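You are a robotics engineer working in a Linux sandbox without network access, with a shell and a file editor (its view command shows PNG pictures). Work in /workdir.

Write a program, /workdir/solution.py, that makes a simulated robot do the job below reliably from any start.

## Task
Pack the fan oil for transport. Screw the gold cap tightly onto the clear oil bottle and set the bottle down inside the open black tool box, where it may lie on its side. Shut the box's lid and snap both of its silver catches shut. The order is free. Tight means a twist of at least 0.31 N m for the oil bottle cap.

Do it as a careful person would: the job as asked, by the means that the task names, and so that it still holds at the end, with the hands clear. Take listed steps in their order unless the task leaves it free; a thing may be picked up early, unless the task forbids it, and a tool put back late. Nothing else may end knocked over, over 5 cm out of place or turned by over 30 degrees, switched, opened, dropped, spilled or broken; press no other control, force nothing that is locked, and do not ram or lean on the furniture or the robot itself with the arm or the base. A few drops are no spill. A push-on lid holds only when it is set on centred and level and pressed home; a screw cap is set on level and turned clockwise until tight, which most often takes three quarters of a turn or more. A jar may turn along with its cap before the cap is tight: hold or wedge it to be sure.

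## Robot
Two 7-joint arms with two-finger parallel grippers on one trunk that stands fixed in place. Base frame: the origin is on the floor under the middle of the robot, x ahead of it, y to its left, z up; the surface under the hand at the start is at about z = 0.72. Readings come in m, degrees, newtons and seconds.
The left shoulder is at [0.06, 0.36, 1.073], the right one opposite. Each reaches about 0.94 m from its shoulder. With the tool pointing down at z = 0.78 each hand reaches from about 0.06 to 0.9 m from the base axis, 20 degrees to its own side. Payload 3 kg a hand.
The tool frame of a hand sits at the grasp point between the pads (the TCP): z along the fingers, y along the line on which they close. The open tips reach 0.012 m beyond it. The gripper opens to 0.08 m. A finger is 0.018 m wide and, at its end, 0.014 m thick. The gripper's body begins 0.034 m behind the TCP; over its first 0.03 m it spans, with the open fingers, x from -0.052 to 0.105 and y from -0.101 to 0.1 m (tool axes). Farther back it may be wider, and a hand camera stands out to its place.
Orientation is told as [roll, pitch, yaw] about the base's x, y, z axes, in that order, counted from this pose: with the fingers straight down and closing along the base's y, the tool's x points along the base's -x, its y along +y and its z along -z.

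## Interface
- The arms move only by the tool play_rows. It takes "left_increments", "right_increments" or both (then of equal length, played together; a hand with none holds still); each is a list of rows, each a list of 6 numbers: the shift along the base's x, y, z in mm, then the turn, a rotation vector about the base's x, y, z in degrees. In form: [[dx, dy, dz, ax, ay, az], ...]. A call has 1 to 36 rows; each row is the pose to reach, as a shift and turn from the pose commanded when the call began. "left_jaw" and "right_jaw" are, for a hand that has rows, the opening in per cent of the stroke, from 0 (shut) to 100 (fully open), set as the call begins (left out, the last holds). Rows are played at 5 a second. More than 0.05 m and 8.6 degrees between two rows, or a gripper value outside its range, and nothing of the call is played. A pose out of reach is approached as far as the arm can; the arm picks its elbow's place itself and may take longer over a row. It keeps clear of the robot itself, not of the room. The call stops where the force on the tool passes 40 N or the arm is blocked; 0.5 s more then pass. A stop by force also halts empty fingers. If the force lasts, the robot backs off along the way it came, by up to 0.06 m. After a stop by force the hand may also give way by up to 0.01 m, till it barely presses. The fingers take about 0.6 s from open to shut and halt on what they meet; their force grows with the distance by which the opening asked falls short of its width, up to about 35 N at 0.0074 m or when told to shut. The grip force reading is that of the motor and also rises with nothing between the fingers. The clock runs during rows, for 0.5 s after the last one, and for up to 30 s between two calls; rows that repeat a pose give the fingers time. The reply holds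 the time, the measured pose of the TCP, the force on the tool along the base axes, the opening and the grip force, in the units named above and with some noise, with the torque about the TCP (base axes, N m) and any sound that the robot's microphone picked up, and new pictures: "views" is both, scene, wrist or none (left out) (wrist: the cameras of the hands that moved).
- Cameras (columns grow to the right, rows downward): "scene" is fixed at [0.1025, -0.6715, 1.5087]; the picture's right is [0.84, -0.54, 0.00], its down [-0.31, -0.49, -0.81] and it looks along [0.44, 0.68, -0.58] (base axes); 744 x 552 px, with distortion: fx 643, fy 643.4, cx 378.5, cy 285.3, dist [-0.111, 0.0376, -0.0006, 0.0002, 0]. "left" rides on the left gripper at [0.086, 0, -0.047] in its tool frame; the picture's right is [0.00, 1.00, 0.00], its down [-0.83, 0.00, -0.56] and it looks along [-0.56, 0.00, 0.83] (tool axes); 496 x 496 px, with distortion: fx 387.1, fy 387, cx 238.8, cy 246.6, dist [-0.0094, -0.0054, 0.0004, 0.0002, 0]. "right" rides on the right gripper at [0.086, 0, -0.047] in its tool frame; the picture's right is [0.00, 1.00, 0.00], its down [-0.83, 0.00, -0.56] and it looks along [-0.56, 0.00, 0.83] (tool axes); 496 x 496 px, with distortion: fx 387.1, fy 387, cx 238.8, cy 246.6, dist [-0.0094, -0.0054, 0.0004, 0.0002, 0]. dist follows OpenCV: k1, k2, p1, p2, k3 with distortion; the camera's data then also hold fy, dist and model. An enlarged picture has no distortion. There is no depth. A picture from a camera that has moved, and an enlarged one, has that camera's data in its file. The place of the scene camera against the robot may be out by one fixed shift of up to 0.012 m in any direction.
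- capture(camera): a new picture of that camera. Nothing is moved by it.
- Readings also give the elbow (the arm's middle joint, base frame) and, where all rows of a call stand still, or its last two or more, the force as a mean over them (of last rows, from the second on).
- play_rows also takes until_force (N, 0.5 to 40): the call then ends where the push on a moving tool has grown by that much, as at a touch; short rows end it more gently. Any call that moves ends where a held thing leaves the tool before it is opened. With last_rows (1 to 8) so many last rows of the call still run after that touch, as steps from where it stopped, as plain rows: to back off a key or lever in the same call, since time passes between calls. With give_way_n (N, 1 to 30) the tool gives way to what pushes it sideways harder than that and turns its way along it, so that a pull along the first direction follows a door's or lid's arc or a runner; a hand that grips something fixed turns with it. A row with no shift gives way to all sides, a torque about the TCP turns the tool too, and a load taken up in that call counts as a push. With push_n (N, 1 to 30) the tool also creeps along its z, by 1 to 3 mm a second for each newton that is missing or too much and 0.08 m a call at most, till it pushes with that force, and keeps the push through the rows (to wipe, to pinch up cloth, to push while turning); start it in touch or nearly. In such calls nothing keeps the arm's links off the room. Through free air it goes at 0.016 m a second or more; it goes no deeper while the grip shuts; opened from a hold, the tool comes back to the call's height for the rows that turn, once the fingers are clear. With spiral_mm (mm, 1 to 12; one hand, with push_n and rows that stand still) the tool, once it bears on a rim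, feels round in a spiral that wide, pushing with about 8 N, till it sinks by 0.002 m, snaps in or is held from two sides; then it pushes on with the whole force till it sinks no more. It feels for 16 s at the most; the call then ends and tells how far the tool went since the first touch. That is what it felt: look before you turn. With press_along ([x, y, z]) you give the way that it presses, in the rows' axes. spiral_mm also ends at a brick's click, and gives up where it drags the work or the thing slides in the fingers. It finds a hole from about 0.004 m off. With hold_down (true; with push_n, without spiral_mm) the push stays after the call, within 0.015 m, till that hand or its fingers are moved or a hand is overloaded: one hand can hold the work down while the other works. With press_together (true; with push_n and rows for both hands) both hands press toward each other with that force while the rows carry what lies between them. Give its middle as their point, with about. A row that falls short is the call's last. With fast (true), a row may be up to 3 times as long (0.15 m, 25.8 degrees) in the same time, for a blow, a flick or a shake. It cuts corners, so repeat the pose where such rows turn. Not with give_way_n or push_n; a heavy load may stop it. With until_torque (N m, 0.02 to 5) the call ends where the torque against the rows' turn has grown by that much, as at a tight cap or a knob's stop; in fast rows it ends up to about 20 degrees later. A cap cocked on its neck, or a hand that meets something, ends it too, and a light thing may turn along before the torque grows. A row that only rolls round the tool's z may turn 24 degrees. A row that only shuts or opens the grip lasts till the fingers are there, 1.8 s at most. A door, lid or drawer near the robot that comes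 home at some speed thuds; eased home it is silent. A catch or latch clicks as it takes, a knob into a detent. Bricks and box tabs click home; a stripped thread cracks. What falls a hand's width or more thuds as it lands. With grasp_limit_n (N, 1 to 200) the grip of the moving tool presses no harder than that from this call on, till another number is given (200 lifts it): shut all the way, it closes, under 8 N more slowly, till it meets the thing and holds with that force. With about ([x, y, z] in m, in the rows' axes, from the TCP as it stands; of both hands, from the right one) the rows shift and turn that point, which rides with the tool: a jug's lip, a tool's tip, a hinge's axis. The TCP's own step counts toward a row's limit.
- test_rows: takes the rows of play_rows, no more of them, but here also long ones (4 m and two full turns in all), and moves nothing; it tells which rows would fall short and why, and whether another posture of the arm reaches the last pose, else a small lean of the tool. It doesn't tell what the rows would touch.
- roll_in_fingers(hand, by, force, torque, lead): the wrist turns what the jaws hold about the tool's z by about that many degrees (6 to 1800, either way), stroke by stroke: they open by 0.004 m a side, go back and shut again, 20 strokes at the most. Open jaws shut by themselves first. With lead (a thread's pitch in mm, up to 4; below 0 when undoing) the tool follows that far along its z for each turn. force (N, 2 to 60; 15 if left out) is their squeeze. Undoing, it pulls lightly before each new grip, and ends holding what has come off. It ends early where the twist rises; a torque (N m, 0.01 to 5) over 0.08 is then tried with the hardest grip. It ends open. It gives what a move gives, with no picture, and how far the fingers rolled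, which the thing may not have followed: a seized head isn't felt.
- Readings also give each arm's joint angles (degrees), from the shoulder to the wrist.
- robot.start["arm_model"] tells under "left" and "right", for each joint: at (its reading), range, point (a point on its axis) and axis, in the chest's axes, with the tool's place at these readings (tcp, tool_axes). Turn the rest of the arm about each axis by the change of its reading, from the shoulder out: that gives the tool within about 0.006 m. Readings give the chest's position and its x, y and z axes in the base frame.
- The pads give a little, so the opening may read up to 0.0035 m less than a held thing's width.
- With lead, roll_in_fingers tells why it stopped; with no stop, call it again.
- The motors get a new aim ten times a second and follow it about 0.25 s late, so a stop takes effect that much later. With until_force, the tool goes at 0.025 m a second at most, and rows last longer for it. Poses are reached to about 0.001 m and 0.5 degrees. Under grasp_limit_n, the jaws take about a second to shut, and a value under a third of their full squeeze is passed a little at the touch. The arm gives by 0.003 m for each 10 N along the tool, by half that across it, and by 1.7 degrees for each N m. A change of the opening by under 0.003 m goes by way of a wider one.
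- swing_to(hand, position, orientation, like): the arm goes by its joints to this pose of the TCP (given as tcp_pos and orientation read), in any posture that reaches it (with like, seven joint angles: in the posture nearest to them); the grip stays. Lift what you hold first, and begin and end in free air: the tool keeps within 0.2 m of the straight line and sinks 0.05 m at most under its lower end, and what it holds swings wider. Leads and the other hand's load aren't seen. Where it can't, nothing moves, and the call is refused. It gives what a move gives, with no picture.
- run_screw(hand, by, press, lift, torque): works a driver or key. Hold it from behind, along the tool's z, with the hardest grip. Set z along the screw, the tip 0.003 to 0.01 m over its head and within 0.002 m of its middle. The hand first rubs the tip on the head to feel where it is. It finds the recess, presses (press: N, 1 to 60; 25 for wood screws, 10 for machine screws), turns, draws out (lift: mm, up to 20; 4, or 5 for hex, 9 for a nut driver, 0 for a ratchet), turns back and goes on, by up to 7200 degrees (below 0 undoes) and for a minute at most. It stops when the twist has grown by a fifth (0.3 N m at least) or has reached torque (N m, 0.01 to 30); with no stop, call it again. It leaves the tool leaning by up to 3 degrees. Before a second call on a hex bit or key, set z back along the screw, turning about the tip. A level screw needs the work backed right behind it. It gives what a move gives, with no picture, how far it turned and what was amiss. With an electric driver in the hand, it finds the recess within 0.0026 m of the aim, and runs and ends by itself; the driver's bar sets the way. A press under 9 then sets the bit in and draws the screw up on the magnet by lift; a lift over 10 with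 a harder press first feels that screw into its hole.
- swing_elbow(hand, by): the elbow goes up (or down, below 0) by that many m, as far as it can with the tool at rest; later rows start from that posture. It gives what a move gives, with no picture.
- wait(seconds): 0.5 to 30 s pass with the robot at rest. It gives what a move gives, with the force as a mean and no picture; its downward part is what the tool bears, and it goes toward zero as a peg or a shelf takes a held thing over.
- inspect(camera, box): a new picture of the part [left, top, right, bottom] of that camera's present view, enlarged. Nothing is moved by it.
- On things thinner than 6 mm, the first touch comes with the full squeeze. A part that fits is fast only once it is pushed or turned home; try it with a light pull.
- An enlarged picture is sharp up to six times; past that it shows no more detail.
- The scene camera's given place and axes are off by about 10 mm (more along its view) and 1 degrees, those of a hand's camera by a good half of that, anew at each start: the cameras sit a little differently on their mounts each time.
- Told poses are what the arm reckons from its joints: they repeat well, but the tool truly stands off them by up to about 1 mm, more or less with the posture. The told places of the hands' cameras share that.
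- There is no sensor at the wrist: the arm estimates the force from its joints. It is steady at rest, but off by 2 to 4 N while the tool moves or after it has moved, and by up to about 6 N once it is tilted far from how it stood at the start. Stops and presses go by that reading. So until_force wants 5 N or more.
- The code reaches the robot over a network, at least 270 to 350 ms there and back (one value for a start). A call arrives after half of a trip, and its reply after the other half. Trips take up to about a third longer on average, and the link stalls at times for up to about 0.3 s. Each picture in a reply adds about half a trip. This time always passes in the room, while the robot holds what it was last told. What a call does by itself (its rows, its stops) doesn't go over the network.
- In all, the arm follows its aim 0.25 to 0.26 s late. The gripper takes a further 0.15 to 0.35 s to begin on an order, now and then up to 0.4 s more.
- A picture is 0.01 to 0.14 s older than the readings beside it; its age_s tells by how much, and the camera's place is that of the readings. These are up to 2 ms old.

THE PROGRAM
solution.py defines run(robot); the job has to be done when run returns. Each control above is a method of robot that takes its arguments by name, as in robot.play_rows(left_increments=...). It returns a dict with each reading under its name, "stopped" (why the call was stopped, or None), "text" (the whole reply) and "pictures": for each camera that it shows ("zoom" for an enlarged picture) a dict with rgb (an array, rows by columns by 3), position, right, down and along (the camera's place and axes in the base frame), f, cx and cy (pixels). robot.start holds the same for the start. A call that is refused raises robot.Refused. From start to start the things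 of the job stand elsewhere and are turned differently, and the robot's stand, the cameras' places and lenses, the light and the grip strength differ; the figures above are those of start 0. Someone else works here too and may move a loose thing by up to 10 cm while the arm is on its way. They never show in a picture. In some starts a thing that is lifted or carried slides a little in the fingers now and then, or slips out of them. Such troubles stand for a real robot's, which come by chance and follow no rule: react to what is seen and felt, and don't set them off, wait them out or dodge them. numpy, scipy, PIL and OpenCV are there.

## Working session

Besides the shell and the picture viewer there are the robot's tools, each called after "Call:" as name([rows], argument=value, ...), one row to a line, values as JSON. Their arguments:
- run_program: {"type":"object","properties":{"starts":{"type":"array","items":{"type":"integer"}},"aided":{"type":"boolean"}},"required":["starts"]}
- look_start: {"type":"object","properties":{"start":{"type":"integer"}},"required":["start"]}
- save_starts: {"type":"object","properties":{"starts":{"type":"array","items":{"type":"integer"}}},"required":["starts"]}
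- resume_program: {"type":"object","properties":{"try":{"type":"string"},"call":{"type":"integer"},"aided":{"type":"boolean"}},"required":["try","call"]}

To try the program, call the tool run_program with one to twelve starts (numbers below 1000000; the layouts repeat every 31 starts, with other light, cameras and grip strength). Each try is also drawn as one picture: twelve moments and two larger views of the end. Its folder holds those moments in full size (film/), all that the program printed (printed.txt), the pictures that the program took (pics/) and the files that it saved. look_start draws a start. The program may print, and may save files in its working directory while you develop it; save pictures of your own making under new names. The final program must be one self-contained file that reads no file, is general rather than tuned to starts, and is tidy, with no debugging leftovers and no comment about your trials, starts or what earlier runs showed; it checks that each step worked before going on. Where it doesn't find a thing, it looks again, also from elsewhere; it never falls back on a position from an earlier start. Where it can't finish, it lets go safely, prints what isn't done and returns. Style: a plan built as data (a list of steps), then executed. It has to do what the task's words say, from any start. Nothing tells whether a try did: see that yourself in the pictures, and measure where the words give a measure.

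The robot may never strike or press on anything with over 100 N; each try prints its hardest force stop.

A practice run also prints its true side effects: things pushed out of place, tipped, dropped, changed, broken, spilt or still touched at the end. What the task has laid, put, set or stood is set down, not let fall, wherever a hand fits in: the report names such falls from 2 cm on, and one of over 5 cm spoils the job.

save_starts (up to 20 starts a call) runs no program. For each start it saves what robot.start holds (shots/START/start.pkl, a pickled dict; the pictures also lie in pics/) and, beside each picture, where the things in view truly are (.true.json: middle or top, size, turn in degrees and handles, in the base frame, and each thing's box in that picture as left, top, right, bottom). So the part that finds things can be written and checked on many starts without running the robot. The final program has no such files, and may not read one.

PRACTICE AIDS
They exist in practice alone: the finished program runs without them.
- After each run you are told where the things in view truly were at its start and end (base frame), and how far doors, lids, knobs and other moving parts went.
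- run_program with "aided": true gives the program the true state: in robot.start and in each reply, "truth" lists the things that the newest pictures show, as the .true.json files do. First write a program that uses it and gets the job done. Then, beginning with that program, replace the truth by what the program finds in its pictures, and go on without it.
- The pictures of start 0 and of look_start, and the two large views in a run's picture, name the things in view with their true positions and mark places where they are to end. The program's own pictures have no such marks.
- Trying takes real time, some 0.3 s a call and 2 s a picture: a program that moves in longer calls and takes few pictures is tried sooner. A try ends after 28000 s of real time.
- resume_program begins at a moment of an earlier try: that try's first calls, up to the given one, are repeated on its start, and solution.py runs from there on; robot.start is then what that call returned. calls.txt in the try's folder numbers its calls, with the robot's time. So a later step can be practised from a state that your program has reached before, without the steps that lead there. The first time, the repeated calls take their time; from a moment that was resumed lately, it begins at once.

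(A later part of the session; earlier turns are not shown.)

Call:
run_program(starts=[234238,639906,286117,664793,420132,771547,528022,984216,570204,283352], aided=false)

```text
start 234238: the program ran to its end; ended at 435 s after 238 calls; force stops 0; side effects: none; picture: runs/052_start234238/film.png
truly, at the start (base frame, m): oil bottle middle [0.585, 0.072, 0.786], turned 58.0 degrees; tool box top [0.483, -0.215, 0.724], turned 97.0 degrees; tool box lid middle [0.31, -0.237, 0.938], turned to 105.0 degrees (shut 0.0, open 105.0); right tool box catch middle [0.596, -0.088, 0.828], turned to 60.1 degrees (shut 0.0, open 100.0); left tool box catch middle [0.624, -0.31, 0.828], turned to 60.1 degrees (shut 0.0, open 100.0)
truly, at the end (base frame, m): oil bottle middle [0.545, -0.246, 0.79], turned -38.0 degrees; tool box lid middle [0.484, -0.215, 0.887], turned to -0.0 degrees (shut 0.0, open 105.0); right tool box catch middle [0.582, -0.091, 0.843], turned to 0.0 degrees (shut 0.0, open 100.0); left tool box catch middle [0.609, -0.313, 0.843], turned to 0.0 degrees (shut 0.0, open 100.0)
truly, parts that move: tool box lid turns from 0 (shut) to 105 (open) degrees: 105 at the start, -0 to 105 on the way, -0 at the end; right tool box catch turns from 0 (shut) to 100 (open) degrees: 60.1 at the start, 0 to 60.3 on the way, 0 at the end; left tool box catch turns from 0 (shut) to 100 (open) degrees: 60.1 at the start, 0 to 60.3 on the way, 0 at the end; left table drawer slides from 0 (shut) to 300 (open) mm: 0 at the start, 0 to 0 on the way, 0 at the end; rim ring clip turns from 0 (shut) to 80 (open) degrees: 80 at the start, 80 to 80 on the way, 80 at the end
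The cap took a twist of 0.58 N m.
The oil is packed.

start 639906: the program ran to its end; ended at 423 s after 214 calls; force stops 0; side effects: none; picture: runs/052_start639906/film.png
truly, at the start (base frame, m): oil bottle middle [0.496, 0.191, 0.786], turned 169.0 degrees; tool box top [0.558, -0.098, 0.724], turned 103.0 degrees; tool box lid middle [0.388, -0.139, 0.938], turned to 105.0 degrees (shut 0.0, open 105.0); right tool box catch middle [0.656, 0.041, 0.828], turned to 60.1 degrees (shut 0.0, open 100.0); left tool box catch middle [0.709, -0.177, 0.828], turned to 60.1 degrees (shut 0.0, open 100.0)
truly, at the end (base frame, m): oil bottle middle [0.625, -0.117, 0.79], turned 64.0 degrees; tool box lid middle [0.559, -0.098, 0.887], turned to -0.0 degrees (shut 0.0, open 105.0); right tool box catch middle [0.643, 0.036, 0.843], turned to 0.0 degrees (shut 0.0, open 100.0); left tool box catch middle [0.694, -0.182, 0.843], turned to 0.0 degrees (shut 0.0, open 100.0)
truly, parts that move: tool box lid turns from 0 (shut) to 105 (open) degrees: 105 at the start, -0 to 105 on the way, -0 at the end; right tool box catch turns from 0 (shut) to 100 (open) degrees: 60.1 at the start, 0 to 60.3 on the way, 0 at the end; left tool box catch turns from 0 (shut) to 100 (open) degrees: 60.1 at the start, 0 to 60.3 on the way, 0 at the end; left table drawer slides from 0 (shut) to 300 (open) mm: 0 at the start, 0 to 0 on the way, 0 at the end; rim ring clip turns from 0 (shut) to 80 (open) degrees: 80 at the start, 80 to 80 on the way, 80 at the end
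The cap took a twist of 0.54 N m.
The oil is packed.

start 286117: the program ran to its end; ended at 406 s after 191 calls; force stops 0; side effects: none; picture: runs/052_start286117/film.png
truly, at the start (base frame, m): oil bottle middle [0.648, 0.157, 0.786], turned 28.0 degrees; tool box top [0.588, -0.278, 0.724], turned -72.0 degrees; tool box lid middle [0.754, -0.224, 0.938], turned to 105.0 degrees (shut 0.0, open 105.0); right tool box catch middle [0.501, -0.424, 0.828], turned to 60.1 degrees (shut 0.0, open 100.0); left tool box catch middle [0.431, -0.211, 0.828], turned to 60.1 degrees (shut 0.0, open 100.0); tool box middle [0.587, -0.279, 0.781], turned -72.0 degrees
truly, at the end (base frame, m): oil bottle middle [0.522, -0.266, 0.79], turned -72.0 degrees; tool box lid middle [0.586, -0.278, 0.887], turned to -0.0 degrees (shut 0.0, open 105.0); right tool box catch middle [0.514, -0.419, 0.843], turned to 0.1 degrees (shut 0.0, open 100.0); left tool box catch middle [0.445, -0.206, 0.843], turned to 0.1 degrees (shut 0.0, open 100.0); oil bottle cap middle [0.522, -0.266, 0.848], turned 139.0 degrees
truly, parts that move: tool box lid turns from 0 (shut) to 105 (open) degrees: 105 at the start, -0 to 105 on the way, -0 at the end; right tool box catch turns from 0 (shut) to 100 (open) degrees: 60.1 at the start, 0.1 to 60.3 on the way, 0.1 at the end; left tool box catch turns from 0 (shut) to 100 (open) degrees: 60.1 at the start, 0.1 to 60.3 on the way, 0.1 at the end; left table drawer slides from 0 (shut) to 300 (open) mm: 0 at the start, 0 to 0 on the way, 0 at the end; rim ring clip turns from 0 (shut) to 80 (open) degrees: 80 at the start, 80 to 80 on the way, 80 at the end; right table drawer slides from 0 (shut) to 300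 (open) mm: 0 at the start, 0 to 0 on the way, 0 at the end
The cap took a twist of 0.47 N m.
The oil is packed.

start 664793: the program ran to its end; ended at 382 s after 194 calls; force stops 0; side effects: none; picture: runs/052_start664793/film.png
truly, at the start (base frame, m): oil bottle middle [0.545, 0.034, 0.786], turned -116.0 degrees; tool box top [0.605, -0.313, 0.724], turned -107.0 degrees; tool box lid middle [0.772, -0.363, 0.938], turned to 105.0 degrees (shut 0.0, open 105.0); right tool box catch middle [0.45, -0.383, 0.828], turned to 60.1 degrees (shut 0.0, open 100.0); left tool box catch middle [0.514, -0.169, 0.828], turned to 60.1 degrees (shut 0.0, open 100.0)
truly, at the end (base frame, m): oil bottle middle [0.657, -0.313, 0.79], turned 31.0 degrees; tool box lid middle [0.603, -0.312, 0.887], turned to -0.0 degrees (shut 0.0, open 105.0); right tool box catch middle [0.464, -0.388, 0.843], turned to 0.1 degrees (shut 0.0, open 100.0); left tool box catch middle [0.528, -0.173, 0.843], turned to 0.1 degrees (shut 0.0, open 100.0)
truly, parts that move: tool box lid turns from 0 (shut) to 105 (open) degrees: 105 at the start, -0 to 105 on the way, -0 at the end; right tool box catch turns from 0 (shut) to 100 (open) degrees: 60.1 at the start, 0.1 to 60.3 on the way, 0.1 at the end; left tool box catch turns from 0 (shut) to 100 (open) degrees: 60.1 at the start, 0.1 to 60.3 on the way, 0.1 at the end; left table drawer slides from 0 (shut) to 300 (open) mm: 0 at the start, 0 to 0 on the way, 0 at the end; rim ring clip turns from 0 (shut) to 80 (open) degrees: 80 at the start, 80 to 80 on the way, 80 at the end; right table drawer slides from 0 (shut) to 300 (open) mm: 0 at the start, 0 to 0 on the way, 0 at the end
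The cap took a twist of 0.43 N m.
The oil is packed.

start 420132: the program ran to its end; ended at 404 s after 195 calls; force stops 0; side effects: none; picture: runs/052_start420132/film.png
truly, at the start (base frame, m): oil bottle middle [0.517, 0.299, 0.786], turned -113.0 degrees; tool box top [0.661, -0.326, 0.724], turned 135.0 degrees; tool box lid middle [0.538, -0.45, 0.938], turned to 105.0 degrees (shut 0.0, open 105.0); right tool box catch middle [0.671, -0.156, 0.828], turned to 60.1 degrees (shut 0.0, open 100.0); left tool box catch middle [0.831, -0.313, 0.828], turned to 60.1 degrees (shut 0.0, open 100.0)
truly, at the end (base frame, m): oil bottle middle [0.732, -0.31, 0.79], turned 101.0 degrees; tool box lid middle [0.662, -0.324, 0.887], turned to -0.0 degrees (shut 0.0, open 105.0); right tool box catch middle [0.662, -0.166, 0.843], turned to 0.1 degrees (shut 0.0, open 100.0); left tool box catch middle [0.821, -0.324, 0.843], turned to 0.0 degrees (shut 0.0, open 100.0)
truly, parts that move: tool box lid turns from 0 (shut) to 105 (open) degrees: 105 at the start, -0 to 105 on the way, -0 at the end; right tool box catch turns from 0 (shut) to 100 (open) degrees: 60.1 at the start, 0.1 to 60.4 on the way, 0.1 at the end; left tool box catch turns from 0 (shut) to 100 (open) degrees: 60.1 at the start, 0 to 60.3 on the way, 0 at the end; left table drawer slides from 0 (shut) to 300 (open) mm: 0 at the start, 0 to 0 on the way, 0 at the end; rim ring clip turns from 0 (shut) to 80 (open) degrees: 80 at the start, 80 to 80 on the way, 80 at the end
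The cap took a twist of 0.43 N m.
The oil is packed.

start 771547: the program ran to its end; ended at 408 s after 212 calls; force stops 0; side effects: none; picture: runs/052_start771547/film.png
truly, at the start (base frame, m): oil bottle middle [0.571, 0.314, 0.786], turned -171.0 degrees; tool box top [0.504, -0.184, 0.724], turned 106.0 degrees; tool box lid middle [0.336, -0.233, 0.938], turned to 105.0 degrees (shut 0.0, open 105.0); right tool box catch middle [0.596, -0.041, 0.828], turned to 60.1 degrees (shut 0.0, open 100.0); left tool box catch middle [0.658, -0.256, 0.828], turned to 60.1 degrees (shut 0.0, open 100.0)
truly, at the end (base frame, m): oil bottle middle [0.568, -0.203, 0.79], turned -82.0 degrees; tool box lid middle [0.506, -0.184, 0.887], turned to -0.0 degrees (shut 0.0, open 105.0); right tool box catch middle [0.583, -0.045, 0.843], turned to 0.0 degrees (shut 0.0, open 100.0); left tool box catch middle [0.645, -0.261, 0.843], turned to 0.0 degrees (shut 0.0, open 100.0)
truly, parts that move: tool box lid turns from 0 (shut) to 105 (open) degrees: 105 at the start, -0 to 105 on the way, -0 at the end; right tool box catch turns from 0 (shut) to 100 (open) degrees: 60.1 at the start, 0 to 60.3 on the way, 0 at the end; left tool box catch turns from 0 (shut) to 100 (open) degrees: 60.1 at the start, 0 to 60.3 on the way, 0 at the end; left table drawer slides from 0 (shut) to 300 (open) mm: 0 at the start, 0 to 0 on the way, 0 at the end; rim ring clip turns from 0 (shut) to 80 (open) degrees: 80 at the start, 80 to 80 on the way, 80 at the end
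The cap took a twist of 0.52 N m.
The oil is packed.

start 528022: the program ran to its end; ended at 427 s after 208 calls; force stops 0; side effects: none; picture: runs/052_start528022/film.png
truly, at the start (base frame, m): oil bottle middle [0.626, 0.211, 0.786], turned -171.0 degrees; tool box top [0.655, -0.278, 0.724], turned -103.0 degrees; tool box lid middle [0.825, -0.317, 0.938], turned to 105.0 degrees (shut 0.0, open 105.0); right tool box catch middle [0.505, -0.359, 0.828], turned to 60.1 degrees (shut 0.0, open 100.0); left tool box catch middle [0.555, -0.141, 0.828], turned to 60.1 degrees (shut 0.0, open 100.0)
truly, at the end (base frame, m): oil bottle middle [0.704, -0.283, 0.79], turned 48.0 degrees; tool box lid middle [0.653, -0.278, 0.887], turned to -0.0 degrees (shut 0.0, open 105.0); right tool box catch middle [0.519, -0.362, 0.843], turned to 0.1 degrees (shut 0.0, open 100.0); left tool box catch middle [0.568, -0.144, 0.843], turned to 0.1 degrees (shut 0.0, open 100.0)
truly, parts that move: tool box lid turns from 0 (shut) to 105 (open) degrees: 105 at the start, -0 to 105 on the way, -0 at the end; right tool box catch turns from 0 (shut) to 100 (open) degrees: 60.1 at the start, 0.1 to 60.3 on the way, 0.1 at the end; left tool box catch turns from 0 (shut) to 100 (open) degrees: 60.1 at the start, 0.1 to 60.3 on the way, 0.1 at the end; left table drawer slides from 0 (shut) to 300 (open) mm: 0 at the start, 0 to 0 on the way, 0 at the end; rim ring clip turns from 0 (shut) to 80 (open) degrees: 80 at the start, 80 to 80 on the way, 80 at the end; right table drawer slides from 0 (shut) to 300 (open) mm: 0 at the start, 0 to 0 on the way, 0 at the end
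The cap took a twist of 0.48 N m.
The oil is packed.

start 984216: the program ran to its end; ended at 365 s after 174 calls; force stops 0; side effects: none; picture: runs/052_start984216/film.png
truly, at the start (base frame, m): oil bottle middle [0.474, -0.088, 0.786], turned -130.0 degrees; tool box top [0.564, -0.328, 0.724], turned 171.0 degrees; tool box lid middle [0.537, -0.501, 0.938], turned to 105.0 degrees (shut 0.0, open 105.0); right tool box catch middle [0.473, -0.185, 0.828], turned to 60.1 degrees (shut 0.0, open 100.0); left tool box catch middle [0.694, -0.218, 0.828], turned to 60.1 degrees (shut 0.0, open 100.0)
truly, at the end (base frame, m): oil bottle middle [0.607, -0.278, 0.79], turned 139.0 degrees; tool box lid middle [0.564, -0.326, 0.887], turned to -0.0 degrees (shut 0.0, open 105.0); right tool box catch middle [0.47, -0.198, 0.843], turned to 0.1 degrees (shut 0.0, open 100.0); left tool box catch middle [0.692, -0.232, 0.843], turned to 0.1 degrees (shut 0.0, open 100.0)
truly, parts that move: tool box lid turns from 0 (shut) to 105 (open) degrees: 105 at the start, -0 to 105 on the way, -0 at the end; right tool box catch turns from 0 (shut) to 100 (open) degrees: 60.1 at the start, 0.1 to 60.3 on the way, 0.1 at the end; left tool box catch turns from 0 (shut) to 100 (open) degrees: 60.1 at the start, 0.1 to 60.3 on the way, 0.1 at the end; left table drawer slides from 0 (shut) to 300 (open) mm: 0 at the start, 0 to 0 on the way, 0 at the end; rim ring clip turns from 0 (shut) to 80 (open) degrees: 80 at the start, 80 to 80 on the way, 80 at the end; right table drawer slides from 0 (shut) to 300 (open) mm: 0 at the start, 0 to 0 on the way, 0 at the end
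The cap took a twist of 0.63 N m.
The oil is packed.

start 570204: the program ran to its end; ended at 391 s after 189 calls; force stops 0; side effects: none; picture: runs/052_start570204/film.png
truly, at the start (base frame, m): oil bottle middle [0.592, 0.189, 0.786], turned -135.0 degrees; tool box top [0.515, -0.267, 0.724], turned -113.0 degrees; tool box lid middle [0.676, -0.335, 0.938], turned to 105.0 degrees (shut 0.0, open 105.0); right tool box catch middle [0.353, -0.321, 0.828], turned to 60.1 degrees (shut 0.0, open 100.0); left tool box catch middle [0.44, -0.114, 0.828], turned to 60.1 degrees (shut 0.0, open 100.0)
truly, at the end (base frame, m): oil bottle middle [0.561, -0.165, 0.79], turned 94.0 degrees; tool box lid middle [0.513, -0.266, 0.887], turned to -0.0 degrees (shut 0.0, open 105.0); right tool box catch middle [0.366, -0.326, 0.843], turned to 0.1 degrees (shut 0.0, open 100.0); left tool box catch middle [0.453, -0.12, 0.843], turned to 0.0 degrees (shut 0.0, open 100.0)
truly, parts that move: tool box lid turns from 0 (shut) to 105 (open) degrees: 105 at the start, -0 to 105 on the way, -0 at the end; right tool box catch turns from 0 (shut) to 100 (open) degrees: 60.1 at the start, 0.1 to 60.4 on the way, 0.1 at the end; left tool box catch turns from 0 (shut) to 100 (open) degrees: 60.1 at the start, 0 to 60.3 on the way, 0 at the end; left table drawer slides from 0 (shut) to 300 (open) mm: 0 at the start, 0 to 0 on the way, 0 at the end; rim ring clip turns from 0 (shut) to 80 (open) degrees: 80 at the start, 80 to 80 on the way, 80 at the end
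The cap took a twist of 0.49 N m.
The oil is packed.

start 283352: the program ran to its end; ended at 372 s after 176 calls; force stops 0; side effects: none; picture: runs/052_start283352/film.png
truly, at the start (base frame, m): oil bottle middle [0.455, 0.194, 0.786], turned 174.0 degrees; tool box lid middle [0.55, -0.269, 0.938], turned to 105.0 degrees (shut 0.0, open 105.0); right tool box catch middle [0.467, 0.043, 0.828], turned to 60.1 degrees (shut 0.0, open 100.0); left tool box catch middle [0.69, 0.022, 0.828], turned to 60.1 degrees (shut 0.0, open 100.0); tool box middle [0.566, -0.094, 0.781], turned 175.0 degrees
truly, at the end (base frame, m): oil bottle middle [0.605, -0.041, 0.79], turned 90.0 degrees; tool box lid middle [0.566, -0.093, 0.887], turned to -0.0 degrees (shut 0.0, open 105.0); right tool box catch middle [0.465, 0.029, 0.843], turned to 0.0 degrees (shut 0.0, open 100.0); left tool box catch middle [0.688, 0.008, 0.843], turned to 0.0 degrees (shut 0.0, open 100.0)
truly, parts that move: tool box lid turns from 0 (shut) to 105 (open) degrees: 105 at the start, -0 to 105 on the way, -0 at the end; right tool box catch turns from 0 (shut) to 100 (open) degrees: 60.1 at the start, 0 to 60.3 on the way, 0 at the end; left tool box catch turns from 0 (shut) to 100 (open) degrees: 60.1 at the start, 0 to 60.3 on the way, 0 at the end; left table drawer slides from 0 (shut) to 300 (open) mm: 0 at the start, 0 to 0 on the way, 0 at the end; rim ring clip turns from 0 (shut) to 80 (open) degrees: 80 at the start, 80 to 80 on the way, 80 at the end; right table drawer slides from 0 (shut) to 300 (open) mm: 0 at the start, 0 to 0 on the way, 0 at the end
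The cap took a twist of 0.44 N m.
The oil is packed.
```

```bash
cmp /workdir/solution.py /tmp/final_050.py && echo identical; python3 -c "import ast;ast.parse(open('/workdir/solution.py').read());print('parses')"; wc -l /workdir/solution.py
```

```text
identical
parses
1843 /workdir/solution.py
```

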